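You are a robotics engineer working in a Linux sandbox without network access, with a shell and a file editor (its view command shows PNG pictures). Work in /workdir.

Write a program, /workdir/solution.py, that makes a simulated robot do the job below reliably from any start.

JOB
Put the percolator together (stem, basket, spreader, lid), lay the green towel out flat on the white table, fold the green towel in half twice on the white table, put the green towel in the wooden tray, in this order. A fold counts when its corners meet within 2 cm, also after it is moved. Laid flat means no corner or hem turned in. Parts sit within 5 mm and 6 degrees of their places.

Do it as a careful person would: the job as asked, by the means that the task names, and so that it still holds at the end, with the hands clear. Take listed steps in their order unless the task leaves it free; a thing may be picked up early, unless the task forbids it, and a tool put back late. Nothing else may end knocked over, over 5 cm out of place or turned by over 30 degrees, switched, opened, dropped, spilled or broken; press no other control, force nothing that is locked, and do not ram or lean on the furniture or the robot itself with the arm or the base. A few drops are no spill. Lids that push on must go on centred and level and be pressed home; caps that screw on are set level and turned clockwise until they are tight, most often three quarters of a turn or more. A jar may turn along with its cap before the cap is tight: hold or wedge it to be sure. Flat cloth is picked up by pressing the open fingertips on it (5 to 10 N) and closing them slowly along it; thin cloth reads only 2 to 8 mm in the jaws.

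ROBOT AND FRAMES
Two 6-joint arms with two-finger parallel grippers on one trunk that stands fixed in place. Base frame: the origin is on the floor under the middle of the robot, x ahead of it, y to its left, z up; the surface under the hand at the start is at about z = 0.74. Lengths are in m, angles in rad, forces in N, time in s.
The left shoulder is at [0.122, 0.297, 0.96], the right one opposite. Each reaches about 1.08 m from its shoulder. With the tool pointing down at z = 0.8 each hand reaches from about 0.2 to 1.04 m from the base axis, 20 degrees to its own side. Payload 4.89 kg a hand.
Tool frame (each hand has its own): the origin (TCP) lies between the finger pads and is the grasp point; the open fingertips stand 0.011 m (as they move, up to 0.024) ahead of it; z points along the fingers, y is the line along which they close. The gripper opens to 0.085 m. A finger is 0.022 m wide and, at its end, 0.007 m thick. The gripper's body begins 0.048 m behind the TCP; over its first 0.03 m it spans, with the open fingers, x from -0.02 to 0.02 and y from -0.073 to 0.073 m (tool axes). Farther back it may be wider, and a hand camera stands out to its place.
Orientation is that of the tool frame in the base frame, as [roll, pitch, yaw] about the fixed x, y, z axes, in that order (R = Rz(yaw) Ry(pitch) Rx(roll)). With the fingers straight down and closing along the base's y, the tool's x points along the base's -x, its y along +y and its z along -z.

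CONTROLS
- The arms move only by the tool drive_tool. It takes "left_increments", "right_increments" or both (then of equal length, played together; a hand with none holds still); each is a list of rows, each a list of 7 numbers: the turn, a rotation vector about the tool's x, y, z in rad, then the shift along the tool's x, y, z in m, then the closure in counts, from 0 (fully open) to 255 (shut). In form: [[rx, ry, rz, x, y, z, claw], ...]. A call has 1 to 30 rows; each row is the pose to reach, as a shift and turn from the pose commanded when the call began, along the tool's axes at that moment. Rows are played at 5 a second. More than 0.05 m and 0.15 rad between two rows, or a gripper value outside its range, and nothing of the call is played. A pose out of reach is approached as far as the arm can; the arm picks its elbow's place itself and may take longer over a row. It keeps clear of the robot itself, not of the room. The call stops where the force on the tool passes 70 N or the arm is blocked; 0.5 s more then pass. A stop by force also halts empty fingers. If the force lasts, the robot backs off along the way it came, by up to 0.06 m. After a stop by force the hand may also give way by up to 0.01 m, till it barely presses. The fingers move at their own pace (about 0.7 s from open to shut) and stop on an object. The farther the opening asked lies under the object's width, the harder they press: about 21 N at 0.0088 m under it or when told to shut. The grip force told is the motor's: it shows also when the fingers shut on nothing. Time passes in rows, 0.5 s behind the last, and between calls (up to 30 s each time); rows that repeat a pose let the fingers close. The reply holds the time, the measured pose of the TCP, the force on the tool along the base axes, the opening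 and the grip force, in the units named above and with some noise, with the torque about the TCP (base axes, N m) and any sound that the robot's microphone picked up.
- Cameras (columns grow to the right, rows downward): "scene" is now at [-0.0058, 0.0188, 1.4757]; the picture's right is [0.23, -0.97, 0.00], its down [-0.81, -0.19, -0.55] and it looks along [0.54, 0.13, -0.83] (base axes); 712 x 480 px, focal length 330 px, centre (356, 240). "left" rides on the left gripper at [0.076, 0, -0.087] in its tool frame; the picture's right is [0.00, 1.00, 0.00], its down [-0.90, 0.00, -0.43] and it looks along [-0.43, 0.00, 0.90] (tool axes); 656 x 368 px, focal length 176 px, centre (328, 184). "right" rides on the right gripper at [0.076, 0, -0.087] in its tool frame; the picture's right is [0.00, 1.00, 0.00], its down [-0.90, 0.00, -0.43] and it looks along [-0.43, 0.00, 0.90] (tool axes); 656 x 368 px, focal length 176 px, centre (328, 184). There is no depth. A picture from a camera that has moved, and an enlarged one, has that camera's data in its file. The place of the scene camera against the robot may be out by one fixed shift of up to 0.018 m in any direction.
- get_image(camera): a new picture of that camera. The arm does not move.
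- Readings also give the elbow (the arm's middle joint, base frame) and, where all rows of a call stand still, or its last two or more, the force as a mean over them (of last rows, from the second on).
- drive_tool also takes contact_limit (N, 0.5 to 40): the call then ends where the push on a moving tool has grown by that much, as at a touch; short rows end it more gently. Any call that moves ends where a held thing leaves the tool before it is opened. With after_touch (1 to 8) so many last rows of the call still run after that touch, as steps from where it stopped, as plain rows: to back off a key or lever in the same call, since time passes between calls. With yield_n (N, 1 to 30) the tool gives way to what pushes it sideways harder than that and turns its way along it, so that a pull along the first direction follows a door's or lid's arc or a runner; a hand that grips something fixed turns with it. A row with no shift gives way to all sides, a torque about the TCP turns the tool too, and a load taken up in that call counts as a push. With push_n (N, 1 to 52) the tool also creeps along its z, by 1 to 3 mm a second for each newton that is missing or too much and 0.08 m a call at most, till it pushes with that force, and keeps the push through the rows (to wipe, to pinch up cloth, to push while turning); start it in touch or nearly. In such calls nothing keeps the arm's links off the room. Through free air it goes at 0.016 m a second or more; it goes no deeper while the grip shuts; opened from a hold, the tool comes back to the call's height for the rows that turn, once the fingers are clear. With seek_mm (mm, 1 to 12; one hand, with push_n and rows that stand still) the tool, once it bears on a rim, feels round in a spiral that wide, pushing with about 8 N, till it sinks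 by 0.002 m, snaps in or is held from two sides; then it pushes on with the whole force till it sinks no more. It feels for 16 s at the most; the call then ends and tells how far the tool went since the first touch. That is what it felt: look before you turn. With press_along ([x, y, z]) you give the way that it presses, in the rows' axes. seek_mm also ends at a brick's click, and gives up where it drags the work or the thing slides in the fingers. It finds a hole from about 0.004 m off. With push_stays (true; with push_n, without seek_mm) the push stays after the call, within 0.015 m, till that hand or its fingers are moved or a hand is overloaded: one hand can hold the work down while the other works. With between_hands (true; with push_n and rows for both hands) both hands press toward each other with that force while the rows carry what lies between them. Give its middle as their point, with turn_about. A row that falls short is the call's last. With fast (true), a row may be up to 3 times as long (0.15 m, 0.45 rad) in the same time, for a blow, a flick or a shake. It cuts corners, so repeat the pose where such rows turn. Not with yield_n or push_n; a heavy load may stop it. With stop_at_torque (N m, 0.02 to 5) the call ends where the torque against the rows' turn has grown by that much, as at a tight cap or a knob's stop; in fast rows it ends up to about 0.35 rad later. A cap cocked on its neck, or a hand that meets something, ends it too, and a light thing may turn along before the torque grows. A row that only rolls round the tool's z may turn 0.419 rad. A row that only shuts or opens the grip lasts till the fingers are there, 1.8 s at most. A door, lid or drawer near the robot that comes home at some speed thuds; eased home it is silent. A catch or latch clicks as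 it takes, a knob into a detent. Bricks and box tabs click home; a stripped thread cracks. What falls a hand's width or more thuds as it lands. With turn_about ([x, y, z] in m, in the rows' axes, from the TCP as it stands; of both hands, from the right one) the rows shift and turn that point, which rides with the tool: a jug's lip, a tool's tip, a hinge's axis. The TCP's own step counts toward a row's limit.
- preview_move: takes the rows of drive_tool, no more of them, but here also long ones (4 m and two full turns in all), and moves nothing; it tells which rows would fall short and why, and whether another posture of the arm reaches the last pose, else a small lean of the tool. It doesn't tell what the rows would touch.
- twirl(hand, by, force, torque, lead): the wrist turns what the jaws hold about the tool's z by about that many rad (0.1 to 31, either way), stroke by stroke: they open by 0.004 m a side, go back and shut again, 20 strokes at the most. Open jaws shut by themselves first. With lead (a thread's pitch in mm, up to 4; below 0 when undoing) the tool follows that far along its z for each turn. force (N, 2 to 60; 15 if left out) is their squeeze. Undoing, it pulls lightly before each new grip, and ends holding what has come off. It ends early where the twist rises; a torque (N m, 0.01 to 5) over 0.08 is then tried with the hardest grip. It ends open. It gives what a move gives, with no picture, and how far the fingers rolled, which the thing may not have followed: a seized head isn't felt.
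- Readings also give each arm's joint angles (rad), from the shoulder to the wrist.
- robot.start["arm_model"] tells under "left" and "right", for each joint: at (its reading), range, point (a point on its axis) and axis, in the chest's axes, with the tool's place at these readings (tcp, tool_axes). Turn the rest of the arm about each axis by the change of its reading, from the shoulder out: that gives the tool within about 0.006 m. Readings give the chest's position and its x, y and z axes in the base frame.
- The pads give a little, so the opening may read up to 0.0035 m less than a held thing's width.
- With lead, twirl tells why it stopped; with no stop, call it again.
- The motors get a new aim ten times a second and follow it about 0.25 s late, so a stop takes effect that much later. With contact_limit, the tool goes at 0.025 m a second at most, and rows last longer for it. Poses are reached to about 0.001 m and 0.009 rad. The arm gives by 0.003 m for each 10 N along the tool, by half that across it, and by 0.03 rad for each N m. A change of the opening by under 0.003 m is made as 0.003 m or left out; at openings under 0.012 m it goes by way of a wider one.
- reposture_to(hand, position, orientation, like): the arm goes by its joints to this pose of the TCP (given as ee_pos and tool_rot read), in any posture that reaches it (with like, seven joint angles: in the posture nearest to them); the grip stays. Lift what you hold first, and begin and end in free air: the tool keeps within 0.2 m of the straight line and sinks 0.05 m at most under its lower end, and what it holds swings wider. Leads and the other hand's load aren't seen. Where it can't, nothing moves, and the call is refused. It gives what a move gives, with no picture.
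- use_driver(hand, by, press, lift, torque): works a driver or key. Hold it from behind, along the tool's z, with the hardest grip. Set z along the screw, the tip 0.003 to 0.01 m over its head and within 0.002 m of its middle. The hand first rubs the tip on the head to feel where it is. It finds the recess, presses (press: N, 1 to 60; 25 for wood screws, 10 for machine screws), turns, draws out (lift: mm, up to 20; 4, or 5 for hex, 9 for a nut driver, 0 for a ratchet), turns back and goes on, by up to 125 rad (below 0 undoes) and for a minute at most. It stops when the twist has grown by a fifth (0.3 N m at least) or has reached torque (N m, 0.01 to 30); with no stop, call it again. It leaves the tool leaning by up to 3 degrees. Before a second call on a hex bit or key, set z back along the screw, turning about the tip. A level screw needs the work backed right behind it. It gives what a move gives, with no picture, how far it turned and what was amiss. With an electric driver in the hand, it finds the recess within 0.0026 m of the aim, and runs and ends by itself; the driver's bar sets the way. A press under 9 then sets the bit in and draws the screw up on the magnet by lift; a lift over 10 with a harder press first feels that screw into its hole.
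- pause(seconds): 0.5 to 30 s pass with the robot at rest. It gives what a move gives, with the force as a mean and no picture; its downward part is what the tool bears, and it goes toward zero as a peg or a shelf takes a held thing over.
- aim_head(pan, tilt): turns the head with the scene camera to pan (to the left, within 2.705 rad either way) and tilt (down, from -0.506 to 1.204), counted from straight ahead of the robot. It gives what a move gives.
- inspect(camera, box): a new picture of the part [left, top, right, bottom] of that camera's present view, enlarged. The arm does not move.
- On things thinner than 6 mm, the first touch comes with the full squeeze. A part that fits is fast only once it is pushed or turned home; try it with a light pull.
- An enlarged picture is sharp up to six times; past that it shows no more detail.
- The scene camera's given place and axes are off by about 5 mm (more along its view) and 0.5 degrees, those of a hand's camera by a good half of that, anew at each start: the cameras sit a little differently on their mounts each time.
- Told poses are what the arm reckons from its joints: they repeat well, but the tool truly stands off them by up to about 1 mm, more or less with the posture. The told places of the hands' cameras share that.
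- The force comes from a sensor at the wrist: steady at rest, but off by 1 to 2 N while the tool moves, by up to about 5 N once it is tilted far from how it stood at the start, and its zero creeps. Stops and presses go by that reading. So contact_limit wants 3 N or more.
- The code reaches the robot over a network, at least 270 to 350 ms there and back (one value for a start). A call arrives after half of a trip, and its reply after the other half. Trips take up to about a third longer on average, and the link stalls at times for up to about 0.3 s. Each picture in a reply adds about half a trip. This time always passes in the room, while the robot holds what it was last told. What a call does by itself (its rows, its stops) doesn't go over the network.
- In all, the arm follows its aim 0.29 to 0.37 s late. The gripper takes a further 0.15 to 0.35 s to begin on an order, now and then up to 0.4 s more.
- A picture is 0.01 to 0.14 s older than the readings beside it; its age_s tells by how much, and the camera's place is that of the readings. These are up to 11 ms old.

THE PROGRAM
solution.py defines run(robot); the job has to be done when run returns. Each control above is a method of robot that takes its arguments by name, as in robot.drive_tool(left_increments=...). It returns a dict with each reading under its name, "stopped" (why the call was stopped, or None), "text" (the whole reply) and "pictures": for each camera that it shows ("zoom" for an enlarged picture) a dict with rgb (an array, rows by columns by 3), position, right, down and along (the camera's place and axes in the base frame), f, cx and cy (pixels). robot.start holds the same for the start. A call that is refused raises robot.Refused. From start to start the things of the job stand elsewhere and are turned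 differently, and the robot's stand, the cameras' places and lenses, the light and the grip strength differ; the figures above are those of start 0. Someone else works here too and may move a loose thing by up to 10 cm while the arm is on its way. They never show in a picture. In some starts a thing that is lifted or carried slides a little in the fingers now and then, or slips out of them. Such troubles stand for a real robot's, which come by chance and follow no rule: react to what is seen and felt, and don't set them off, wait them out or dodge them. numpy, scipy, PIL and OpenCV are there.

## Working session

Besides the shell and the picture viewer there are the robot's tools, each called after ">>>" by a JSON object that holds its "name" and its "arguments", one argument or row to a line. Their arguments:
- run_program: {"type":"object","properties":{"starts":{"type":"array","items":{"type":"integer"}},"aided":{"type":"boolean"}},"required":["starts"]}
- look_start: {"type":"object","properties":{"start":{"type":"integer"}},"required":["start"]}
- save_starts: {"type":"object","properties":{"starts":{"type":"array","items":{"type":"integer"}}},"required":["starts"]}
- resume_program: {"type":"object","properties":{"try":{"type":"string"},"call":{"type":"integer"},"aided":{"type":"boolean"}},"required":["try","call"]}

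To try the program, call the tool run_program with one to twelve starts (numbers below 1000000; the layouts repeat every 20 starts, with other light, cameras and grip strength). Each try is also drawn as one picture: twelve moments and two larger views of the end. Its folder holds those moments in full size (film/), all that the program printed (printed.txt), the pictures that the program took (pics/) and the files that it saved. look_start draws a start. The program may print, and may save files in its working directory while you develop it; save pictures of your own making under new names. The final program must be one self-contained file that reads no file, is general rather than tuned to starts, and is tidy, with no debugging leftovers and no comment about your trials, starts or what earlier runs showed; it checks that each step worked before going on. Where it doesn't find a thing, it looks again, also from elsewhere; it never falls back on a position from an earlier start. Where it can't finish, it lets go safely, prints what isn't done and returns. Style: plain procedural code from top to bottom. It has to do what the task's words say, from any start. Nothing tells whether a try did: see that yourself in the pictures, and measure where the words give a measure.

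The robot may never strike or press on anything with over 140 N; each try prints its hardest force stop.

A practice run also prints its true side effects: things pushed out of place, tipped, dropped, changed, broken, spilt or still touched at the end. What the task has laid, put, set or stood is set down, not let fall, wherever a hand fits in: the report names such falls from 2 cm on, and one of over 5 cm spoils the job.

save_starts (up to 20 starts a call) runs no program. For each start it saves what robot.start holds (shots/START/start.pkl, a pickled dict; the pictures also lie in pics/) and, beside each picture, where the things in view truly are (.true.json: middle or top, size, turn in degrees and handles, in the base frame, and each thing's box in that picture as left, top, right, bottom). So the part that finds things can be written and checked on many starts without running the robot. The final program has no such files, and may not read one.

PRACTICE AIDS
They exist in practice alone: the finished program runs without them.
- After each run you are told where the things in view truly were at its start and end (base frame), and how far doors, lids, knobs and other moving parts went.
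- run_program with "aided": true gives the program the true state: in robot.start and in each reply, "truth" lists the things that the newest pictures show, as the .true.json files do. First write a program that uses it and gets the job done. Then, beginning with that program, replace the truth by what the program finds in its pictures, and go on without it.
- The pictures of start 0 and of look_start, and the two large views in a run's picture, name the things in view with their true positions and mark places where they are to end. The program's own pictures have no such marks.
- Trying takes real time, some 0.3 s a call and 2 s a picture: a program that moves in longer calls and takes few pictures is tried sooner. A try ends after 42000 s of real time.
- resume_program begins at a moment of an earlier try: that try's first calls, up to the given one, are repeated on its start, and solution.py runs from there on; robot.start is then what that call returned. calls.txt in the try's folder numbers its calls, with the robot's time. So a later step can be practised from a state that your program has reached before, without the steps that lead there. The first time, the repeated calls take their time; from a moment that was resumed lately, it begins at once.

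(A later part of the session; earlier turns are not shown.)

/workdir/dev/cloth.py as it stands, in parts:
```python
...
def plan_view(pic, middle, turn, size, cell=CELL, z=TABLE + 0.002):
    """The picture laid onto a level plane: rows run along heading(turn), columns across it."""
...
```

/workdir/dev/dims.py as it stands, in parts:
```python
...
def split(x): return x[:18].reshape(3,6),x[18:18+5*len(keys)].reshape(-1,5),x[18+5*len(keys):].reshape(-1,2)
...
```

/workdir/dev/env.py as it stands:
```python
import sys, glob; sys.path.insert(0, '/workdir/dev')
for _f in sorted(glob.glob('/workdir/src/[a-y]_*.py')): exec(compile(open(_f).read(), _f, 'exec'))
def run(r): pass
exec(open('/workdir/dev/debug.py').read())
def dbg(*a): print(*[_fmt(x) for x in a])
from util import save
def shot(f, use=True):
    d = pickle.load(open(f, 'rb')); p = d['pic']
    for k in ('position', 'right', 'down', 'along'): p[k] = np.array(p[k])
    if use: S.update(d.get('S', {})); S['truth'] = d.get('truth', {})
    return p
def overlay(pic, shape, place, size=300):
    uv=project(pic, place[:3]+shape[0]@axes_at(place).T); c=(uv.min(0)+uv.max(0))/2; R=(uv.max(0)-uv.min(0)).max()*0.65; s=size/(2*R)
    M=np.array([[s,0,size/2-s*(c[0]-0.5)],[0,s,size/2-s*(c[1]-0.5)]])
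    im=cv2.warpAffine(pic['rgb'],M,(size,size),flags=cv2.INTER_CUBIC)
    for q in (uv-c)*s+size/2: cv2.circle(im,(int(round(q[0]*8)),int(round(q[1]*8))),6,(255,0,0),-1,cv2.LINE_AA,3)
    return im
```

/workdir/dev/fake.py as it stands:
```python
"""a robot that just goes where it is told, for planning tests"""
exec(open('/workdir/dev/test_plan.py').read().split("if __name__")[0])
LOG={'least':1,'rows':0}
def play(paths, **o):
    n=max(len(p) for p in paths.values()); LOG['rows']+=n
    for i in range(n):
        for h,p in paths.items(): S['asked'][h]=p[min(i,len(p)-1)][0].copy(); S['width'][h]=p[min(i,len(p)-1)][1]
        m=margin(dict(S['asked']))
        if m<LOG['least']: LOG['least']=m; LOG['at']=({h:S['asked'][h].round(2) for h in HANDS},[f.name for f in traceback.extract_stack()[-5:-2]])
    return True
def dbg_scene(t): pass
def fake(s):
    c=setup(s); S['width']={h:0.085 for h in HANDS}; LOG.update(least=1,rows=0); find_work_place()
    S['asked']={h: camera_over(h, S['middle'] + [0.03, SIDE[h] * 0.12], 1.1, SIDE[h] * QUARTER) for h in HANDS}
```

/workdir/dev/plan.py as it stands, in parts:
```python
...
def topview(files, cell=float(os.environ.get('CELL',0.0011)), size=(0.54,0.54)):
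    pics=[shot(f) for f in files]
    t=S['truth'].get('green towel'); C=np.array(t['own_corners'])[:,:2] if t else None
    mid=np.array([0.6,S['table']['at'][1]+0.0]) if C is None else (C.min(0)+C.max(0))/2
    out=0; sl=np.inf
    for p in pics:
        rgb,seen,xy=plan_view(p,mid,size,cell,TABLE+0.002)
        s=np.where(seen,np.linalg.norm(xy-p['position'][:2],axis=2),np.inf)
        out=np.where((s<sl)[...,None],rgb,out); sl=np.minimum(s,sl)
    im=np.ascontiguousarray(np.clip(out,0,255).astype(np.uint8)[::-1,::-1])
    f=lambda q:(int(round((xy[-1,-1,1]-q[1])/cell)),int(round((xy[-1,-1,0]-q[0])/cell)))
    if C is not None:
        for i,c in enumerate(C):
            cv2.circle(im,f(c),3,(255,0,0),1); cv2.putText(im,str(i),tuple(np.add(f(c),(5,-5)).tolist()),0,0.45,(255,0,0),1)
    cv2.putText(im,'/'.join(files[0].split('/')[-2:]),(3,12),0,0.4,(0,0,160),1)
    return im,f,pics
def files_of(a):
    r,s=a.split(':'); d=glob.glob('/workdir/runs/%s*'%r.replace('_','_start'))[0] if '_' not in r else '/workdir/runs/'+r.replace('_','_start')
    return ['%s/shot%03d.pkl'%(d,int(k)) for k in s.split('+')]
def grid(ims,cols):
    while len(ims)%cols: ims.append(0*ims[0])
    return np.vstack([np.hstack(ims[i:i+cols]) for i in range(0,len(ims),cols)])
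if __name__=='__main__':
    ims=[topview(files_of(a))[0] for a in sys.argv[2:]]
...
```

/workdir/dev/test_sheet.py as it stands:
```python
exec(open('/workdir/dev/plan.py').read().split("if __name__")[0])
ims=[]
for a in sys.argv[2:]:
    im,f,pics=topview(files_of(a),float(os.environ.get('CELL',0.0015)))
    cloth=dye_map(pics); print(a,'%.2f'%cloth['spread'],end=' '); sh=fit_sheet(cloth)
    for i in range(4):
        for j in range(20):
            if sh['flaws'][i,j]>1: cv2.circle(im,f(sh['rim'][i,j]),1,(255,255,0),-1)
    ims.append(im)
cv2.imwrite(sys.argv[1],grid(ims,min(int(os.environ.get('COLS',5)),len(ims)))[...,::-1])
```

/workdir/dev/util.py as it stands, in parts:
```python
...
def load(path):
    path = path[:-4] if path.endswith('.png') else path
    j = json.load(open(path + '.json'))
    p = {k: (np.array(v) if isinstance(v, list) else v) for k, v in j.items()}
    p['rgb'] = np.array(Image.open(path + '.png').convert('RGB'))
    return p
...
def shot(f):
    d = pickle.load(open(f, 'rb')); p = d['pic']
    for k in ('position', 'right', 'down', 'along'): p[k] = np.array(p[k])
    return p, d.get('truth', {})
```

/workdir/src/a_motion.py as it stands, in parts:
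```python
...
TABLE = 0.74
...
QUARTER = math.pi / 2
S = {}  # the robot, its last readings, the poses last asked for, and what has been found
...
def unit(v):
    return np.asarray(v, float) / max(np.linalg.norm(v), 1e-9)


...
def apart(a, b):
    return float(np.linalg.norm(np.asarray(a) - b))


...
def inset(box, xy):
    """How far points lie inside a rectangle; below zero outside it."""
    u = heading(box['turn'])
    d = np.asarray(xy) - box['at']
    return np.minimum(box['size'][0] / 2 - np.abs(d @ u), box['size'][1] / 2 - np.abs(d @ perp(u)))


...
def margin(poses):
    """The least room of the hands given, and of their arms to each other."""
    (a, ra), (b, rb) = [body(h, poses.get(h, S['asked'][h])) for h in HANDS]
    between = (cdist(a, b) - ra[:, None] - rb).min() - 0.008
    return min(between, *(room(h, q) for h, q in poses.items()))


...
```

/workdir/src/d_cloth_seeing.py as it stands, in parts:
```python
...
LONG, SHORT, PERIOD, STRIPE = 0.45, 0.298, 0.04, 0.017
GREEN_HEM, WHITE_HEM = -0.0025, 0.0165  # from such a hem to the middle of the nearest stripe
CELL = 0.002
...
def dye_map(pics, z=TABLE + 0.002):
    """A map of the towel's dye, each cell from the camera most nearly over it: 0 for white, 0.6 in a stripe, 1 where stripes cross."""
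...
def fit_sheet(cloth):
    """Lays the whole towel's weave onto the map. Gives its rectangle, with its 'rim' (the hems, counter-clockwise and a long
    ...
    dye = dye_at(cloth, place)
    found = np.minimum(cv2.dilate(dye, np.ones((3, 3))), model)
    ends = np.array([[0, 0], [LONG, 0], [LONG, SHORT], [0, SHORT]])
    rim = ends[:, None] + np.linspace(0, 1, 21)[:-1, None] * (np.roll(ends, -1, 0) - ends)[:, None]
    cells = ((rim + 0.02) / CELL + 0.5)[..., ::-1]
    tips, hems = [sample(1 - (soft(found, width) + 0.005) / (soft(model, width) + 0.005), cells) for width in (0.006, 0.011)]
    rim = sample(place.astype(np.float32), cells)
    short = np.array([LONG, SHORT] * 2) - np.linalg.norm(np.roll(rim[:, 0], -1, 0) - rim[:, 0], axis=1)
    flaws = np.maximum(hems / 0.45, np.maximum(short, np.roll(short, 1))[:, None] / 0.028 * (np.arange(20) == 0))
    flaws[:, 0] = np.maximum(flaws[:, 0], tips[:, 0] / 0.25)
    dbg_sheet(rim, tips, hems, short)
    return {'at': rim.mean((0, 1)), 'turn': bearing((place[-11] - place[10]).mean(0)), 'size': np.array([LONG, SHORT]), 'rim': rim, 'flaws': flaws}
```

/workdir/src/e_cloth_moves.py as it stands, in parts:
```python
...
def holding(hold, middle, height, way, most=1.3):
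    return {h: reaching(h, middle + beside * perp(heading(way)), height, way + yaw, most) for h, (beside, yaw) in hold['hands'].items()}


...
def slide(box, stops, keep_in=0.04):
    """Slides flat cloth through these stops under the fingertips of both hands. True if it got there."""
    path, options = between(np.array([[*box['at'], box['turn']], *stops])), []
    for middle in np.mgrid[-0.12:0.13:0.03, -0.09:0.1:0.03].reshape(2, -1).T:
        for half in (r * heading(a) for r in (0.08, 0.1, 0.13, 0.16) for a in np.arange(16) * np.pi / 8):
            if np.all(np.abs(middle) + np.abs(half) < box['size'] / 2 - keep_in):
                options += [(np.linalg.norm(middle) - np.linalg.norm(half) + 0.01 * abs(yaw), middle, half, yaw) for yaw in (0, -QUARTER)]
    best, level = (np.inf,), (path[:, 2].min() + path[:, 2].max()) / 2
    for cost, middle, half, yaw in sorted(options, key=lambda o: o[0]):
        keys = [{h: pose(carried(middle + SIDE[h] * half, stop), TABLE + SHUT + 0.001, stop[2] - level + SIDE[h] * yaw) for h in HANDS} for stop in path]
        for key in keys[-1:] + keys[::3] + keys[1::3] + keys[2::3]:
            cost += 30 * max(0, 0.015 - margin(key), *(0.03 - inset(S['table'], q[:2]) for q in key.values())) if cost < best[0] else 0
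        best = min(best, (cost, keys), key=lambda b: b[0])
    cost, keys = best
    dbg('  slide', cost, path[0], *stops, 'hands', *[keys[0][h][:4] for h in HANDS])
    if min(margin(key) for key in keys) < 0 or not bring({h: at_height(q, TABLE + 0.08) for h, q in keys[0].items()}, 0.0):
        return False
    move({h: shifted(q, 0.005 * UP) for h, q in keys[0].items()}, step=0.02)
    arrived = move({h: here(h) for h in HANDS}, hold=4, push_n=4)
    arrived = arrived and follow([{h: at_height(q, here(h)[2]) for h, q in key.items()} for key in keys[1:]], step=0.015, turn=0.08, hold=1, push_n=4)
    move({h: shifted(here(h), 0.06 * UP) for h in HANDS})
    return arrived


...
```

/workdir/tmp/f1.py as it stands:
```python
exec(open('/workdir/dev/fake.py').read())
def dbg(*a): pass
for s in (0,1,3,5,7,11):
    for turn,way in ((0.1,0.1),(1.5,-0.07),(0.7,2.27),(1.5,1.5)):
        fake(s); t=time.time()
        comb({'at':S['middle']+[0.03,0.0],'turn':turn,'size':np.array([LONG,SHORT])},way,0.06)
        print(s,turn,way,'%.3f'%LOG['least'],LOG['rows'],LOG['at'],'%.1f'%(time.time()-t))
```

```bash
cd /workdir && python3 - <<'E'
s=open('src/e_cloth_moves.py').read()
s=s.replace('''            cost += 30 * max(0, 0.015 - margin(key), *(0.03 - inset(S['table'], q[:2]) for q in key.values())) if cost < best[0] else 0
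''','''            if cost < best[0]:
                cost += 30 * max(0, 0.015 - margin(key), *(0.03 - inset(S['table'], q[:2]) for q in key.values())) + 5 * max(0, 0.08 + key['right'][1] - key['left'][1])
''')
open('src/e_cloth_moves.py','w').write(s)
E
python3 tmp/f1.py | cut -c1-24 | paste - - - -; python3 dev/test_sheet.py tmp/a.png 050_31:4+5; grep -h "green towel" -A30 shots/0/*.true.json | head -60 | tr -d ' \n' | cut -c1-900
```

```text
0 0.1 0.1 0.016 161 ({'l	0 1.5 -0.07 0.012 173 ({	0 0.7 2.27 0.021 116 ({'	0 1.5 1.5 0.028 121 ({'l
1 0.1 0.1 0.047 164 ({'l	1 1.5 -0.07 0.047 180 ({	1 0.7 2.27 0.053 91 ({'l	1 1.5 1.5 0.047 124 ({'l
3 0.1 0.1 0.016 144 ({'l	3 1.5 -0.07 0.012 151 ({	3 0.7 2.27 0.025 90 ({'l	3 1.5 1.5 0.027 98 ({'le
5 0.1 0.1 0.047 163 ({'l	5 1.5 -0.07 0.046 171 ({	5 0.7 2.27 0.046 83 ({'l	5 1.5 1.5 0.048 123 ({'l
7 0.1 0.1 0.053 162 ({'l	7 1.5 -0.07 0.046 177 ({	7 0.7 2.27 0.046 91 ({'l	7 1.5 1.5 0.053 122 ({'l
11 0.1 0.1 0.053 171 ({'	11 1.5 -0.07 0.035 187 (	11 0.7 2.27 0.035 99 ({'	11 1.5 1.5 0.053 131 ({'
050_31:4+5 0.96   sheet c1: 8 z 3 b0.03 h0.04 s 2 | c0: 2 z 3 b0.04 h0.12 s14 | c3: 6 z 1 b0.21 h0.10 s 3 | c2: 9 z 1 b0.26 h0.09 s14 | 0.980 0.750grep: shots/0/*.true.json: No such file or directory
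```

```bash
cd /workdir && cat > dev/test_close.py <<'E'
exec(open('/workdir/dev/plan.py').read().split("if __name__")[0])
ims=[]
for a in sys.argv[2:]:
    fs=files_of(a); pics=[shot(f) for f in fs]; cloth=dye_map(pics); print(a,end=' '); sh=fit_sheet(cloth)
    C=np.array(S['truth']['green towel']['own_corners'])
    for k,c in enumerate(C):
        p=min(pics,key=lambda p:apart(p['position'][:2],c[:2]))
        mid=c[:2]+0.025*unit(C[:,:2].mean(0)-c[:2]); cell=0.0004
        rgb,seen,xy=plan_view(p,mid,(0.1,0.1),cell,TABLE+0.002)
        im=np.ascontiguousarray(np.clip(rgb*200/np.percentile(rgb,90),0,255).astype(np.uint8)[::-1,::-1])
        f=lambda q:(int(round((xy[-1,-1,1]-q[1])/cell)),int(round((xy[-1,-1,0]-q[0])/cell)))
        cv2.circle(im,f(c),3,(255,0,0),1); cv2.putText(im,a+' c%s z%d'%(k,1000*c[2]-740),(3,12),0,0.4,(200,0,0),1)
        cv2.polylines(im,[np.array([f(q) for q in sh['rim'].reshape(-1,2)])],True,(0,0,255),1)
        ims.append(im)
cv2.imwrite(sys.argv[1],grid(ims,4)[...,::-1])
E
python3 dev/test_close.py tmp/a.png 050_31:4+5; tail -4 runs/047_start24/log.txt; ls runs/047_start24 | grep shot | tail -2
```

```text
050_31:4+5   sheet c1: 8 z 3 b0.03 h0.04 s 2 | c0: 2 z 3 b0.04 h0.12 s14 | c3: 6 z 1 b0.21 h0.10 s 3 | c2: 9 z 1 b0.26 h0.09 s14 | 0.980 0.750
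119  276 LOOK end
119  276   corners #31 0.88 k1 c3:16 0.88 k3 c2:1 0.87 k2 c1:1 0.81 k0 c0:1
119  276     truth [[414,146,741],[857,138,743],[857,-159,741],[419,-131,741]] open 0.990 top 0.753 d01,02,03,12,13,23 (443 537 277 297 514 438)
119  276 real time 868
shot030.pkl
shot031.pkl
```

View /workdir/tmp/a.png

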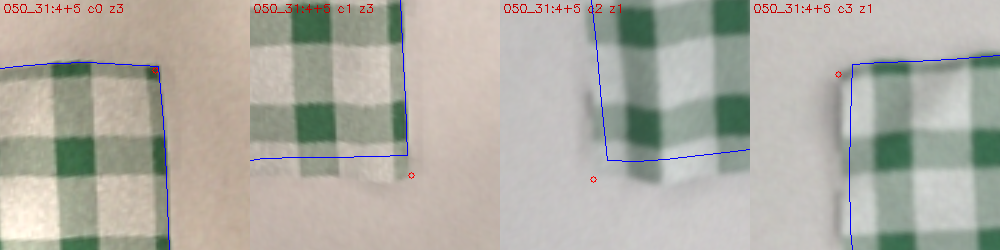

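```bash
cd /workdir && python3 - <<'E'
import pickle
d=pickle.load(open('runs/050_start31/shot005.pkl','rb'))
print(d['truth']['green towel'])
E
sed -i 's/^LONG, SHORT, PERIOD, STRIPE = .*/LONG, SHORT, PERIOD, STRIPE = 0.458, 0.299, 0.04, 0.017/; s/^GREEN_HEM, WHITE_HEM = -0.0025, 0.0165/GREEN_HEM, WHITE_HEM = -0.003, 0.02/' src/d_cloth_seeing.py
grep -n "LOOK" runs/047_start*/log.txt -A1 | grep corners | sed 's/log.txt-[0-9]*- *[0-9]* *[0-9]* *corners//' | cut -c1-30 | paste - - - -
```

```text
{'name': 'green towel', 'centre': [0.529, 0.043, 0.741], 'corners': [[0.293, 0.177, 0.741], [0.31, -0.113, 0.743], [0.763, -0.091, 0.743], [0.743, 0.196, 0.741]], 'top_z': 0.75, 'own_corners': [[0.763, -0.091, 0.743], [0.31, -0.113, 0.743], [0.293, 0.177, 0.741], [0.743, 0.196, 0.741]], 'lies_open': 0.98}
runs/047_start21/ #19 0.94 k3 	runs/047_start21/ #23 0.90 k3 	runs/047_start21/ #27 0.92 k3 	runs/047_start21/ #31 0.90 k0 
runs/047_start23/ #19 0.90 k3 	runs/047_start23/ #23 0.91 k3 	runs/047_start23/ #27 0.92 k2 	runs/047_start23/ #31 0.89 k3 
runs/047_start24/ #19 0.84 k3 	runs/047_start24/ #23 0.91 k2 	runs/047_start24/ #27 0.90 k1 	runs/047_start24/ #31 0.88 k1 
runs/047_start27/ #19 0.87 k3 	runs/047_start27/ #23 0.92 k3 	runs/047_start27/ #27 0.90 k0 	runs/047_start27/ #31 0.91 k3 
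runs/047_start28/ #19 0.84 k1 	runs/047_start28/ #23 0.91 k1 	runs/047_start28/ #27 0.91 k3 	runs/047_start28/ #31 0.93 k1 
runs/047_start31/ #19 0.87 k3 	runs/047_start31/ #23 0.93 k3 	runs/047_start31/ #27 0.92 k2 	runs/047_start31/ #31 0.87 k0 
```

```bash
cd /workdir && python3 dev/test_close.py tmp/a.png 050_31:4+5 047_21:30+31 047_23:30+31 047_27:30+31 047_28:30+31;  python3 dev/test_close.py tmp/b.png 047_24:30+31 047_31:30+31 047_24:26+27 047_21:26+27 047_23:26+27 047_27:26+27 047_28:26+27 047_31:26+27
```

```text
050_31:4+5   sheet c1: 2 z 3 b0.01 h0.04 s 4 | c0: 2 z 3 b0.02 h0.10 s14 | c3: 5 z 1 b0.23 h0.10 s 6 | c2: 5 z 1 b0.02 h0.02 s13 | 0.980 0.750
047_21:30+31   sheet c3:21 z 1 b0.90 h0.59 s19 | c2: 5 z 1 b0.09 h0.53 s31 | c1:20 z 1 b0.95 h0.89 s31 | c0: 1 z 3 b0.01 h0.37 s19 | 0.950 0.758
047_23:30+31   sheet c1:24 z 1 b0.95 h0.88 s25 | c0: 2 z 5 b0.08 h0.16 s24 | c3:16 z 1 b0.79 h0.40 s 7 | c2: 3 z 4 b0.00 h0.50 s29 | 0.970 0.760
047_27:30+31   sheet c2: 1 z 5 b0.00 h0.05 s 2 | c3:17 z 8 b0.77 h0.92 s33 | c0:29 z 1 b0.97 h0.91 s24 | c1: 3 z 1 b0.02 h0.02 s 7 | 0.960 0.763
047_28:30+31   sheet c3: 5 z 4 b0.09 h0.15 s16 | c2: 7 z 1 b0.12 h0.46 s19 | c1: 8 z 1 b0.41 h0.61 s23 | c0: 2 z 2 b0.06 h0.10 s 9 | 0.990 0.754
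047_24:30+31   sheet c1: 2 z 3 b0.01 h0.03 s17 | c0: 1 z 1 b0.02 h0.11 s12 | c3:15 z 1 b0.75 h0.35 s 7 | c2: 0 z 1 b0.01 h0.04 s 3 | 0.990 0.753
047_31:30+31   sheet c3:16 z 1 b0.74 h0.35 s10 | c2: 5 z 1 b0.07 h0.22 s19 | c1: 9 z 1 b0.02 h0.26 s17 | c0: 1 z 3 b0.01 h0.25 s14 | 0.990 0.757
047_24:26+27   sheet c1: 5 z 2 b0.04 h0.25 s17 | c0: 1 z 3 b0.03 h0.05 s 8 | c3: 1 z 1 b0.11 h0.20 s13 | c2: 5 z 1 b0.17 h0.20 s13 | 0.990 0.752
047_21:26+27   sheet c1:21 z 1 b0.95 h0.91 s44 | c0:28 z 2 b0.00 h0.93 s31 | c3:25 z 1 b0.95 h0.90 s31 | c2: 4 z 1 b0.01 h0.55 s25 | 0.920 0.758
047_23:26+27   sheet c1: 2 z 3 b0.11 h0.11 s 7 | c0: 3 z11 b0.11 h0.23 s29 | c3:17 z 1 b0.68 h0.38 s19 | c2: 4 z 5 b0.04 h0.12 s15 | 0.970 0.753
047_27:26+27   sheet c2: 6 z 1 b0.11 h0.17 s13 | c3:12 z12 b0.44 h0.18 s13 | c0: 1 z 1 b0.01 h0.14 s19 | c1: 5 z 1 b0.02 h0.47 s30 | 0.930 0.770
047_28:26+27   sheet c3: 1 z 1 b0.03 h0.20 s22 | c2: 0 z 1 b0.01 h0.07 s11 | c1: 1 z13 b0.04 h0.11 s15 | c0: 3 z 2 b0.05 h0.93 s26 | 0.930 0.769
047_31:26+27   sheet c1: 2 z 3 b0.02 h0.13 s 4 | c0: 0 z 3 b0.13 h0.33 s22 | c3:13 z 1 b0.68 h0.38 s19 | c2: 5 z 1 b0.03 h0.08 s12 | 0.990 0.751
```

View /workdir/tmp/a.png

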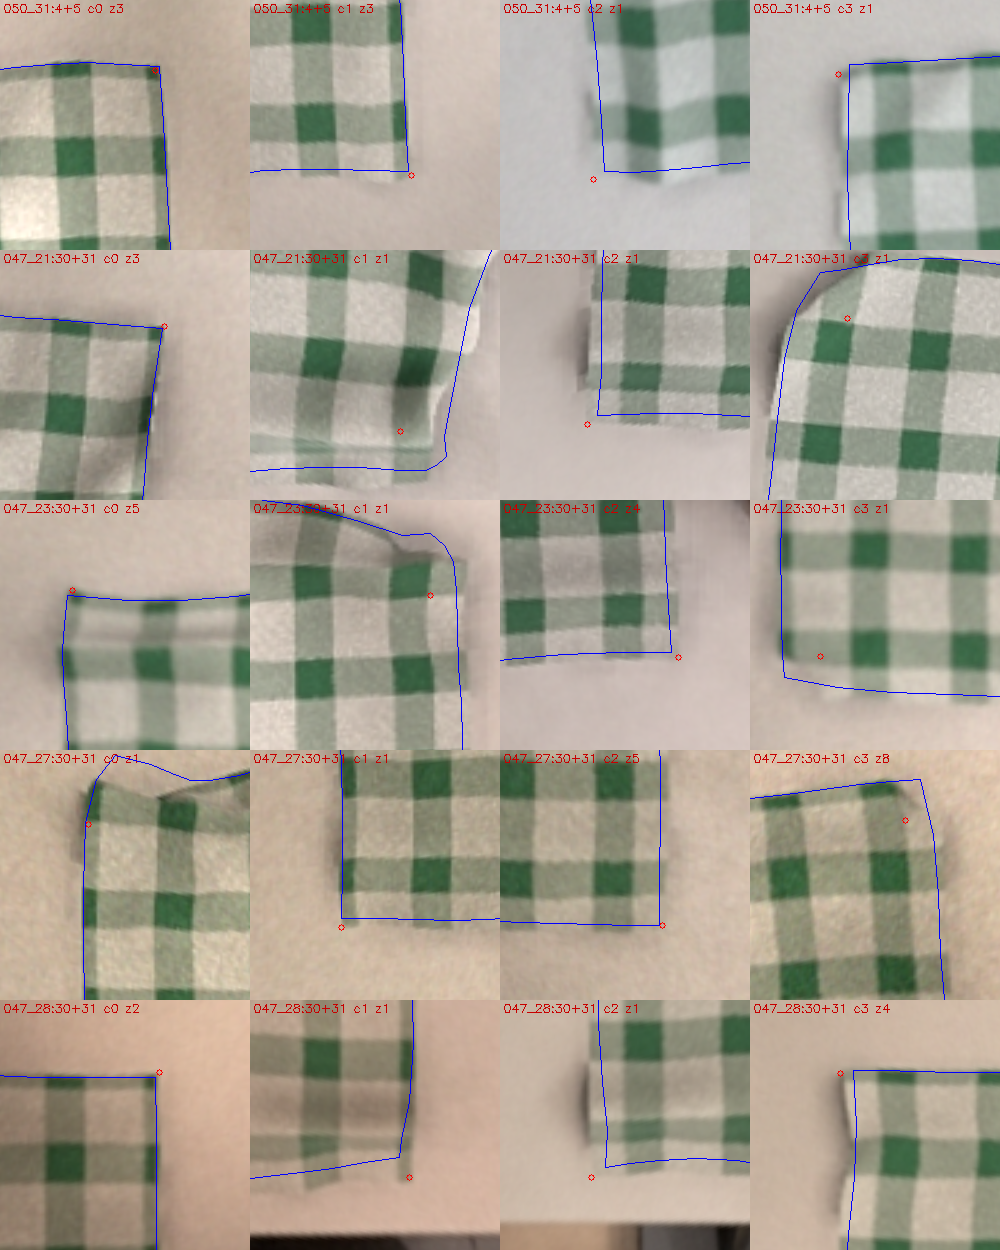

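```bash
cd /workdir && sed -i 's/^LONG, SHORT, PERIOD, STRIPE = .*/LONG, SHORT, PERIOD, STRIPE = 0.459, 0.301, 0.04, 0.017/; s|hems / 0.45|hems / 0.55|; s|/ 0.028 \* (np|/ 0.034 * (np|; s|tips\[:, 0\] / 0.25|tips[:, 0] / 0.42|' src/d_cloth_seeing.py; cat dev/t13.py dev/t14.py dev/t15.py dev/t16.py | grep -v "^$" | cut -c1-220; grep -n "def pinch" -A14 dev/cloth.py; grep -n "def open_out" -A10 dev/cloth.py
```

```text
def run(robot):
    init(robot)
    C = towel('start', 'left')[:, :2]
    q = pose(C[1] + [0.014, 0.014], 0.85, 0.8)
    move({'right': q}, claw=counts(0.01))
    move({'right': at_height(q, TABLE + 0.024 + 0.0005)}, step=0.03, hold=2)
    move({'right': q})
    C = towel('pressed', 'right')[:, :2]
    v = unit(C[3] + C[2] - C[0] - C[1])
    ang, c, d = math.atan2(v[1], v[0]), C.mean(0), 0.225
    lay([pair(c, 0.86, ang, d)])
    pinch(pair(c, 0.86, ang, d), w=0.045, force=7, n=6)
    towel('pinched', 'left')
    lay([pair(c, 0.88, ang, d), pair(c, 1.0, ang, d)], step=0.03, hold=2)
    state('hang', *HANDS)
    towel('hang', 'scene', [260, 110, 460, 280])
    c2, a2 = np.array([0.56, 0.2]), math.pi
    lay([pair(c + (c2 - c) * t, 1.0, ang + (a2 - ang) * t, d) for t in (0.25, 0.5, 0.75, 1)], step=0.03, turn=0.1, hold=3)
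    towel('turned', 'scene', [260, 110, 460, 280])
    n = perp(heading(a2))
    lay([pair(c2 + n * s, z, a2, d) for s, z in [(0.015, 0.965), (0.14, 0.83), (0.20, 0.785), (0.24, 0.772)]], step=0.025, hold=1)
    gaps(towel('laid', 'scene', [260, 130, 460, 300]))
    open_out({h: n for h in HANDS}, 0.03)
    move({'left': pose((0.45, 0.3), 1.0, -math.pi / 2)})
    move({'right': pose((0.56, 0.0), 0.95, math.pi / 2)}, claw=0)
    gaps(towel('end', 'right'))
    robot.pause(seconds=0.5)
def run(robot):
    init(robot)
    c2, a2, d = np.array([0.55, 0.29]), math.pi, 0.225
    lay([pair(c2, 0.99, a2, d, 0.0)], step=0.03, hold=2)
    n = perp(heading(a2))
    lay([pair(c2 + n * s, z, a2, d) for s, z in [(0.02, 0.972), (0.08, 0.955), (0.14, 0.925)]], step=0.02)
    gaps(towel('brush', 'scene', [260, 130, 460, 300]))
    lay([pair(c2 + n * s, z, a2, d) for s, z in [(0.22, 0.86), (0.29, 0.80), (0.33, 0.772)]], step=0.03, hold=1)
    gaps(towel('laid', 'scene', [260, 130, 460, 300]))
    open_out({h: n for h in HANDS}, 0.03)
    move({'left': pose((0.45, 0.3), 1.0, -math.pi / 2)})
    move({'right': pose((0.56, 0.03), 0.95, math.pi / 2)}, claw=0)
    gaps(towel('end', 'right'))
    robot.pause(seconds=0.5)
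def run(robot):
    init(robot)
    C = towel('start', 'right')[:, :2]
    u = unit(C[0] + C[1] - C[2] - C[3])
    v = perp(u)
    ang, c, d = math.atan2(v[1], v[0]), C.mean(0) - 0.11 * v, 0.16
    move({'right': pair(c, 0.86, ang, d)['right']})
    move({'left': pair(c, 0.86, ang, d)['left']})
    pinch(pair(c, 0.86, ang, d), w=0.07, force=8, n=9)
    towel('pinched', 'left')
    lay([pair(c, 0.82, ang, d), pair(c + 0.03 * u, 0.88, ang, d), pair(c + 0.08 * u, 0.92, ang, d)], step=0.03, hold=2)
    state('hang', *HANDS)
    gaps(towel('hang', 'scene', [260, 110, 460, 280]))
    lay([pair(c + 0.08 * u - s * u, z, ang, d) for s, z in [(0.02, 0.89), (0.07, 0.865), (0.13, 0.82), (0.18, 0.785), (0.20, 0.776)]], step=0.03, hold=1)
    gaps(towel('laid', 'scene', [260, 130, 460, 300]))
    move({h: here(h) for h in HANDS}, claw=counts(0.03), hold=2)
    move({h: [shifted(here(h), *(-0.02 * u), 0.03), shifted(here(h), *(-0.02 * u), 0.1)] for h in HANDS}, step=0.02)
    move({'left': pose((0.45, 0.3), 0.86, -math.pi / 2, (0, -0.4))}, claw=0)
    move({'right': pose((0.5, 0.0), 0.9, math.pi / 2)}, claw=0)
    gaps(towel('end', 'right'))
    towel('end', 'left', [228, 120, 428, 232])
    robot.pause(seconds=0.5)
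def run(robot):
    init(robot)
    h = 'right'
    u = np.array([1.0, 0.0])
    spine = np.array([0.402, 0.057])
    w = 0.06
    move({'left': pose((0.42, 0.35), 0.9, -math.pi / 2)})
    q = pose(spine + 0.017 * u, 0.86, -math.pi / 2, 0.06 * u)
    move({h: q})
    pinch({h: q}, w=w, force=8, n=7)
    gaps(towel('pinched', 'right'))
    P = here(h)
    t, a = np.array([0.554, -0.25]), math.radians(17)
    n = perp(heading(a))
    c0, c1 = P[:2] + 0.045 * u, t + 0.22 * n
    keys = [pose(c0 + (c1 - c0) * k - 0.045 * heading((a + math.pi / 2) * k), 0.775, -math.pi / 2 + (a + math.pi / 2) * k) for k in np.linspace(0, 1, 7)]
    move({h: keys}, step=0.03, turn=0.1)
    state('turned', h)
    gaps(towel('turned', 'scene', [330, 140, 560, 300]))
    move({h: [pose(t + n * s, z, a) for s, z in [(0.16, 0.83), (0.10, 0.835), (0.05, 0.825)]]}, step=0.025)
    gaps(towel('rim', 'scene', [380, 160, 600, 300]))
    move({h: [pose(t + n * s, z, a) for s, z in [(0.0, 0.805), (-0.055, 0.785)]]}, step=0.025)
    gaps(towel('laid', 'scene', [400, 160, 600, 300]))
    move({h: here(h)}, claw=counts(0.035), hold=2)
    move({h: shifted(here(h), dz=0.12)}, step=0.02)
    move({h: pose(t, 0.92, 0)}, claw=0)
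    gaps(towel('end', 'right'))
    robot.pause(seconds=0.5)
```

```bash
cd /workdir && cat > tmp/f2.py <<'E'
exec(open('/workdir/dev/fake.py').read())
for s in (0,1,3,7,11):
    fake(s); print(s, S['middle'], S['tray']['at'], '%.2f'%S['tray']['turn'])
    for d in (0.16,):
      for dx in (0,0.1):
        row=[]
        for way in np.radians(np.arange(-120,121,15)):
            best=max((margin(holding({'hands':{'left':(d/2,a),'right':(-d/2,b)}},S['middle']+[dx,0],0.0,way,0)),a,b) for a in (-3*QUARTER,-QUARTER,QUARTER,3*QUARTER) for b in (-3*QUARTER,-QUARTER,QUARTER,3*QUARTER))
            row.append('%4d'%(1000*best[0]))
        print(d,dx,' '.join(row))
E
python3 tmp/f2.py
```

```text
0 [0.55   0.1607] [ 0.554 -0.25 ] 0.30
0.16 0  -42  -37  -32  -16    4   28   48   51   54   61   62   58   46   24    0  -20  -34
0.16 0.1  -43  -37  -33  -18    2   26   47   51   49   48   50   53   41   18   -5  -25  -36
1 [ 0.55   -0.0302] [ 0.532 -0.443] 0.00
0.16 0  -37  -30  -12    9   33   51   59   54   53   55   58   46   25    1  -19  -33  -37
0.16 0.1  -37  -33  -17    4   28   48   59   62   62   61   57   42   20   -2  -23  -35  -38
3 [0.625  0.2074] [ 0.643 -0.222] -0.45
0.16 0  -46  -38  -35  -23   -3   19   41   56   62   62   62   58   45   24    0  -20  -35
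0.16 0.1  -48  -38  -36  -24   -4   19   41   51   50   49   29    8  -12  -30  -46  -57  -64
7 [0.55 0.13] [ 0.503 -0.29 ] 0.12
0.16 0  -40  -37  -29  -11    9   33   51   59   61   62   62   57   43   21   -2  -22  -35
0.16 0.1  -42  -37  -31  -14    7   30   50   60   58   57   59   54   38   14   -8  -27  -37
11 [0.55   0.0472] [ 0.472 -0.373] -0.26
0.16 0  -38  -34  -20    0   22   44   54   49   48   48   49   52   35   11  -10  -28  -37
0.16 0.1  -38  -36  -24   -4   18   41   56   62   61   61   59   49   30    6  -15  -32  -37
```

```bash
cd /workdir && cat > dev/moved.py <<'E'
import glob,pickle,sys,numpy as np
for d in sorted(glob.glob('/workdir/runs/%s_start*'%sys.argv[1])):
    last={}; out=[]
    for f in sorted(glob.glob(d+'/shot*.pkl')):
        t=pickle.load(open(f,'rb')).get('truth') or {}
        if not isinstance(t,dict): continue
        for k,o in t.items():
            if not isinstance(o,dict): continue
            c=np.array(o.get('centre',o.get('top')))
            if k in last and 0.008<np.linalg.norm(c-last[k])<0.12 and abs(c[2]-last[k][2])<0.004 and (k!='green towel' or int(f[-7:-4])<20): out.append((k,f[-7:-4],(c-last[k]).round(3).tolist()))
            last[k]=c
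    if out: print(d[14:],out[:4])
E
python3 dev/moved.py '04[0-7]'; cat src/c_percolator.py | sed -n 1,400p | grep -n "^def \|^[A-Z]" 
```

```text
040_start6 [('percolator pot', '019', [0.01, -0.004, 0.0])]
041_start0 [('percolator lid', '041', [0.062, 0.078, -0.003])]
043_start32 [('pump stem', '020', [-0.02, -0.023, 0.0])]
5:PARTS = {
14:ORDER = ('stem', 'basket', 'spreader', 'lid')
15:ROD_RINGS = [(0.009, 0.0616), (0.004, 0.122), (0.0026, 0.124)]
16:LOOSE = [0.01, 0.01, 0.01, 0.1, 0.1]
17:OVER_POT = 0.95
20:def shape_of(name):
24:def point_on(place, height):
28:def seat_of(name, raised=0.0):
32:def tipped(place, pivot, turn):
39:def carried(place, q0, q1):
44:def carrying_to(q, place, goal):
51:def part_scores(name, pics, middle, size):
61:def overview(names, wide=False):
78:def look_aslant(point, radius, side):
85:def locate(name, guess, rise=0.005):
103:def find_part(name, others=()):
117:def seated(name):
133:def grip_pose(name, place, yaw, lean):
141:def choose_grip(name):
153:def holds(name):
157:def let_go(name, up=UP):
164:def pick_up(name):
185:def put_in(name, held, offset):
223:def put_back(name, held):
230:def fit_in(name, offset):
256:def assemble():
```

```bash
cd /workdir && sed -i 's/\bcarried(/placed(/g' src/e_cloth_moves.py && sed -n 55,274p src/c_percolator.py
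```

```text
    maps = mosaic(pics, middle, size, 0.002, BOARD + (0.016 if name == 'stem' else rings[-1][1]))
    hole, knob = [cv2.dilate(np.clip(m, 0, 1), np.ones((5, 5))) for m in (maps['holes'] / 0.4, -maps['tint'] / 0.25)]
    mark = {'pot': score, 'stem': 1 - np.maximum(hole, knob), 'basket': hole, 'spreader': hole, 'lid': knob}[name]
    return score * (0.6 + 0.6 * mark) * (inset(S['table'], maps['xy']) > 0), maps['xy']


def overview(names, wide=False):
    """Looks over the draining board, or more widely round it, and notes these parts' rough places."""
    pics, middle, scores = [], S['board']['at'], {}
    for offset in ((-0.1, -0.09), (-0.1, 0.08), (0.12, 0.08), (0.12, -0.09)) + wide * ((0.3, 0.0), (0.2, -0.27), (-0.05, -0.27)):
        travel('left', camera_over('left', middle + offset, 1.08, -QUARTER), 1.08)
        pics.append(picture('left', np.append(middle + offset - [0, 0.02], BOARD), 0.18))
    for name in names:
        scores[name], xy = part_scores(name, pics, middle, (1.0, 1.0) if wide else (0.7, 0.6))
    free = np.ones(xy.shape[:2]) if 'pot' in names else np.linalg.norm(xy - S['pot'][:2], axis=2) > 0.06
    while scores:
        name = max(scores, key=lambda n: (scores[n] * free).max())
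        score = scores.pop(name) * free
        S[name] = np.array([*xy.reshape(-1, 2)[score.argmax()], BOARD, 0, 0, 0])
        free = free * (np.linalg.norm(xy - S[name][:2], axis=2) > 0.06)
        dbg('  overview', name, S[name][:2], score.max())


def look_aslant(point, radius, side):
    """A picture of a point from above and a little from the robot's side (-1) or the far side (1)."""
    z = max(S['over'], point[2] + 0.06)
    travel('left', camera_over('left', point[:2] + [0.38 * side * (z + 0.087 - point[2]), 0], z, -QUARTER), z)
    return picture('left', point, radius)


def locate(name, guess, rise=0.005):
    """The exact place of a part that stands near a guess, once two views agree on it; else None."""
    (radius, height), last = PARTS[name]['rings'][0], None
    for tries, side in enumerate((1, -1, 0.7, -0.7)):
        centre = point_on(guess, height)
        guesses = [guess] + [tipped(guess, centre, 0.17 * np.append(heading(k * QUARTER), 0)) for k in range(4)]
        place, share = find_shape(shape_of(name), look_aslant(centre, radius + 0.035, side), guesses, (0.022, rise), LOOSE)
        dbg_part('  seen', name, place, share)
        if share < 0.45:
            if tries and last is None:
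                break
        elif last is not None and apart(point_on(place, height), point_on(last, height)) < 0.003 and apart(place[3:], last[3:]) < 0.06:
            return (place + last) / 2
        else:
            guess = last = place
    return None


def find_part(name, others=()):
    """Finds a part where it last was, or else anywhere near the draining board."""
    for tries in range(3):
        if tries:
            overview([name, *others], wide=tries > 1)
        place = locate(name, S[name])
        if place is not None:
            if np.hypot(*place[3:5]) < 0.035:
                place = np.array([*point_on(place, PARTS[name]['rings'][0][1])[:2], place[2], 0, 0, 0])
            S[name] = place
            return
    raise Unfinished(f'the {name} was not found standing on the table')


def seated(name):
    """How far beside the pot's axis a part sits, if it does sit on its seat; else None."""
    rings = ROD_RINGS if name == 'stem' else PARTS[name]['rings']
    for side in (1, -1):
        pic = look_aslant(point_on(S['pot'], 0.125), 0.07, side * 0.7)
        pot, pot_share = find_shape(shape_of('pot'), pic, [S['pot']], (0.004, 0), [0.01, 0.01])
        place, share = find_shape(circles(*rings), pic, [seat_of(name)], (0.004, 0.003 * (name != 'stem')), [0.003] * 2 + [0.003, 0.03, 0.03] * (name != 'stem'))
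        hub_share = find_shape(circles(*rings[-2 + (name == 'lid'):]), pic, [place], (0, 0), [0.0005] * 2)[1]
        offset = place[:3] - seat_of(name)[:3] - (pot - S['pot'])[:3] * (name != 'lid')
        dbg_part('  seated', name, place, share)
        dbg('    offset', offset, 'hub', hub_share, 'pot', pot[:2] - S['pot'][:2], pot_share)
        if share > 0.5 and hub_share > 0.35 and (name == 'lid' or pot_share > 0.45) and np.linalg.norm(offset) < 0.004 and apart(place[3:5], S['pot'][3:5]) < 0.07:
            return offset * [1, 1, 0]
    return None


def grip_pose(name, place, yaw, lean):
    """The pose that holds a part by its top, the jaws closing square to its axis and leaning about that line."""
    part = PARTS[name]
    R = axes_at(place) @ axes(pose((0, 0), 0, yaw)) @ Rot.from_euler('y', lean).as_matrix()
    deep = part['deep'] - 0.011 * abs(math.sin(lean))
    return pose_of(point_on(place, part['top'] - deep / 2) + (deep / 2 - fingertips(part['thick'])) * R[:, 2], R, yaw)


def choose_grip(name):
    """The most upright grip on a part that leaves the arm room and keeps the hand off the pot."""
    def cost(yaw, lean):
        q = grip_pose(name, S[name], yaw, lean)
        crowded = max(0, 0.025 - off_pot(*body('left', q), 0.06, 0.13)) * (apart(S[name][:2], S['pot'][:2]) > 0.04)
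        return 40 * max(0, 0.022 - room('left', q)) + 20 * crowded + abs(lean) + 0.03 * abs(yaw + QUARTER)
    leans = np.linspace(-1, 1, 11) * PARTS[name]['lean']
    yaw, lean = min(((yaw, lean) for yaw in np.radians(np.arange(-135, 181, 15)) for lean in leans), key=lambda g: cost(*g))
    dbg('  grip', name, yaw, lean, cost(yaw, lean), room('left', grip_pose(name, S[name], yaw, lean)))
    return grip_pose(name, S[name], yaw, lean)


def holds(name):
    return abs(opening('left') - PARTS[name]['thick']) < 0.005


def let_go(name, up=UP):
    set_jaws('left', PARTS[name]['thick'] + 0.014)
    move({'left': shifted(here('left'), (PARTS[name]['deep'] + 0.025) * up)}, step=0.02)
    S['over'] = OVER_POT
    move({'left': at_height(here('left'), max(here('left')[2], OVER_POT))}, width=0.085)


def pick_up(name):
    """Takes hold of a part and lifts it a little. Gives its place in the hand, or None."""
    part, place, grip = PARTS[name], S[name], choose_grip(name)
    S['grip'] = grip
    up = axes_at(place)[:, 2] if name == 'basket' else UP
    travel('left', shifted(grip, (part['deep'] + 0.02) * up), OVER_POT + 0.01, step=0.035)
    radius, height = part['rings'][0]
    again, share = find_shape(shape_of(name), picture('left', point_on(place, height), radius + 0.015), [place], (0.005, 0), [0.01, 0.01])
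    dbg_part('  before the grip', name, again, share)
    if share > 0.3 and apart(again[:2], place[:2]) < 0.003:
        set_jaws('left', part['thick'] + 0.02)
        if move({'left': grip}, step=0.005, contact_limit=5) or apart(here('left')[:3], grip[:3]) < 0.003:
            set_jaws('left', 0)
            q = measured('left')
            if holds(name) and move({'left': shifted(here('left'), 0.02 * up)}, step=0.01) and holds(name):
                S['over'] = max(OVER_POT, point_on(S['pot'], 0.16)[2] + q[2] - place[2])
                return carried(place, q, measured('left'))
    let_go(name, up)
    return None


def put_in(name, held, offset):
    """Brings the held part over the pot, looks at both, and lowers it onto its seat.
    Gives whether it got there, and where the part now is."""
    part, q = PARTS[name], measured('left')
    hover = PARTS['pot']['top'] + 0.025 - part['seat']
    for _ in range(5):
        travel('left', carrying_to(q, held, shifted(seat_of(name, hover), 0.015 * heading(q[3]))), S['over'], step=0.03)
        held, q = carried(held, q, measured('left')), measured('left')
        if not holds(name):
            break
        pic = picture('left', (point_on(held, part['rings'][0][1]) + point_on(S['pot'], 0.13)) / 2, 0.075)
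        pivot, hinge = point_on(held, part['top'] - part['deep'] / 2), axes(q)[:, 1]
        seen, share = find_shape(shape_of(name), pic, [tipped(held, pivot, a * hinge) for a in np.arange(-3, 4) * 0.1], (0.008, 0.008), LOOSE)
        pot, pot_share = find_shape(shape_of('pot'), pic, [S['pot']], (0.004, 0), [0.01, 0.01])
        dbg('  in hand #%d' % S['n'], seen - held, share, 'pot', pot[:2] - S['pot'][:2], pot_share)
        if share < 0.3:
            break
        held, slid = seen, apart(seen[:3], held[:3]) > 0.004 or apart(seen[3:], held[3:]) > 0.06
        if pot_share < 0.2 or apart(pot[:2], S['pot'][:2]) > 0.002:
            find_part('pot')
            continue
        if slid:
            continue
        aims = [carrying_to(q, held, shifted(seat_of(name, raised), offset)) for raised in (hover - 0.017, hover - 0.037, 0.005, -0.006)]
        move({'left': aims[0]}, step=0.01)
        if name in ('spreader', 'lid') or (move({'left': aims[1]}, step=0.002, contact_limit=3) and move({'left': aims[2]}, step=0.005, contact_limit=3)):
            move({'left': aims[3]}, step=0.002, contact_limit=4)
        if name != 'stem' and here('left')[2] > aims[2][2] - 0.002:
            play({'left': [(here('left'), 0)] * 3}, push_n=10, seek_mm=3, press_along=[float(v) for v in -axes(here('left'))[2]])
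        elif name == 'lid':
            move({'left': shifted(here('left'), -0.006 * UP)}, step=0.001, contact_limit=10)
        held, q = carried(held, q, measured('left')), measured('left')
        dbg('  lowered to', held[:3] - seat_of(name)[:3], S['last']['left_force'])
        if held[2] - seat_of(name)[2] < 0.003:
            return True, held
    return False, held


def put_back(name, held):
    """Sets a held part down where it was taken from."""
    goal = carrying_to(S['grip'], carried(held, measured('left'), S['grip']), S[name])
    travel('left', shifted(goal, 0.03 * UP), S['over'], step=0.03)
    move({'left': shifted(goal, -0.005 * UP)}, step=0.003, contact_limit=4)


def fit_in(name, offset):
    """Puts one part on its seat, and gives how far beside the pot's axis it then sits."""
    later = ORDER[ORDER.index(name) + 1:]
    crooked = None
    for _ in range(6):
        if crooked is None:
            find_part(name, later)
        else:
            S[name], crooked = crooked, None
        held = pick_up(name)
        if held is None:
            continue
        home, held = put_in(name, held, offset)
        if not home and holds(name):
            put_back(name, held)
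        let_go(name)
        if not home:
            find_part('pot')
        sits = seated(name)
        if sits is not None:
            return sits
        if home and name != 'stem':
            crooked = locate(name, seat_of(name, 0.02), rise=0.025)
    raise Unfinished(f'the {name} is not on its seat')


def assemble():
    S['over'] = OVER_POT
    views = [((0.04, 0.0), 0.95, -QUARTER), ((-0.07, 0.0), 0.96, 0), ((0.0, -0.11), 1.06, 0), ((0.0, -0.07), 0.96, QUARTER),
             ((0.08, 0.0), 1.02, 2 * QUARTER), ((0.0, 0.09), 1.0, 2 * QUARTER)]
    for tries in range(3):
        overview(['pot', *ORDER], wide=tries > 0)
        S['pot'][2] = BOARD if inset(S['board'], S['pot'][:2]) > 0 else TABLE
        pot = calibrate('left', shape_of('pot'), S['pot'], 0.075, views)
        if pot is not None:
            break
    else:
        raise Unfinished('the pot was not found')
    S['pot'], offset = pot * [1, 1, 1, 0, 0, 0], np.zeros(3)
    find_furniture()
    for name in ORDER:
        offset = fit_in(name, offset * (name != 'lid'))
        dbg('DONE', name)
```

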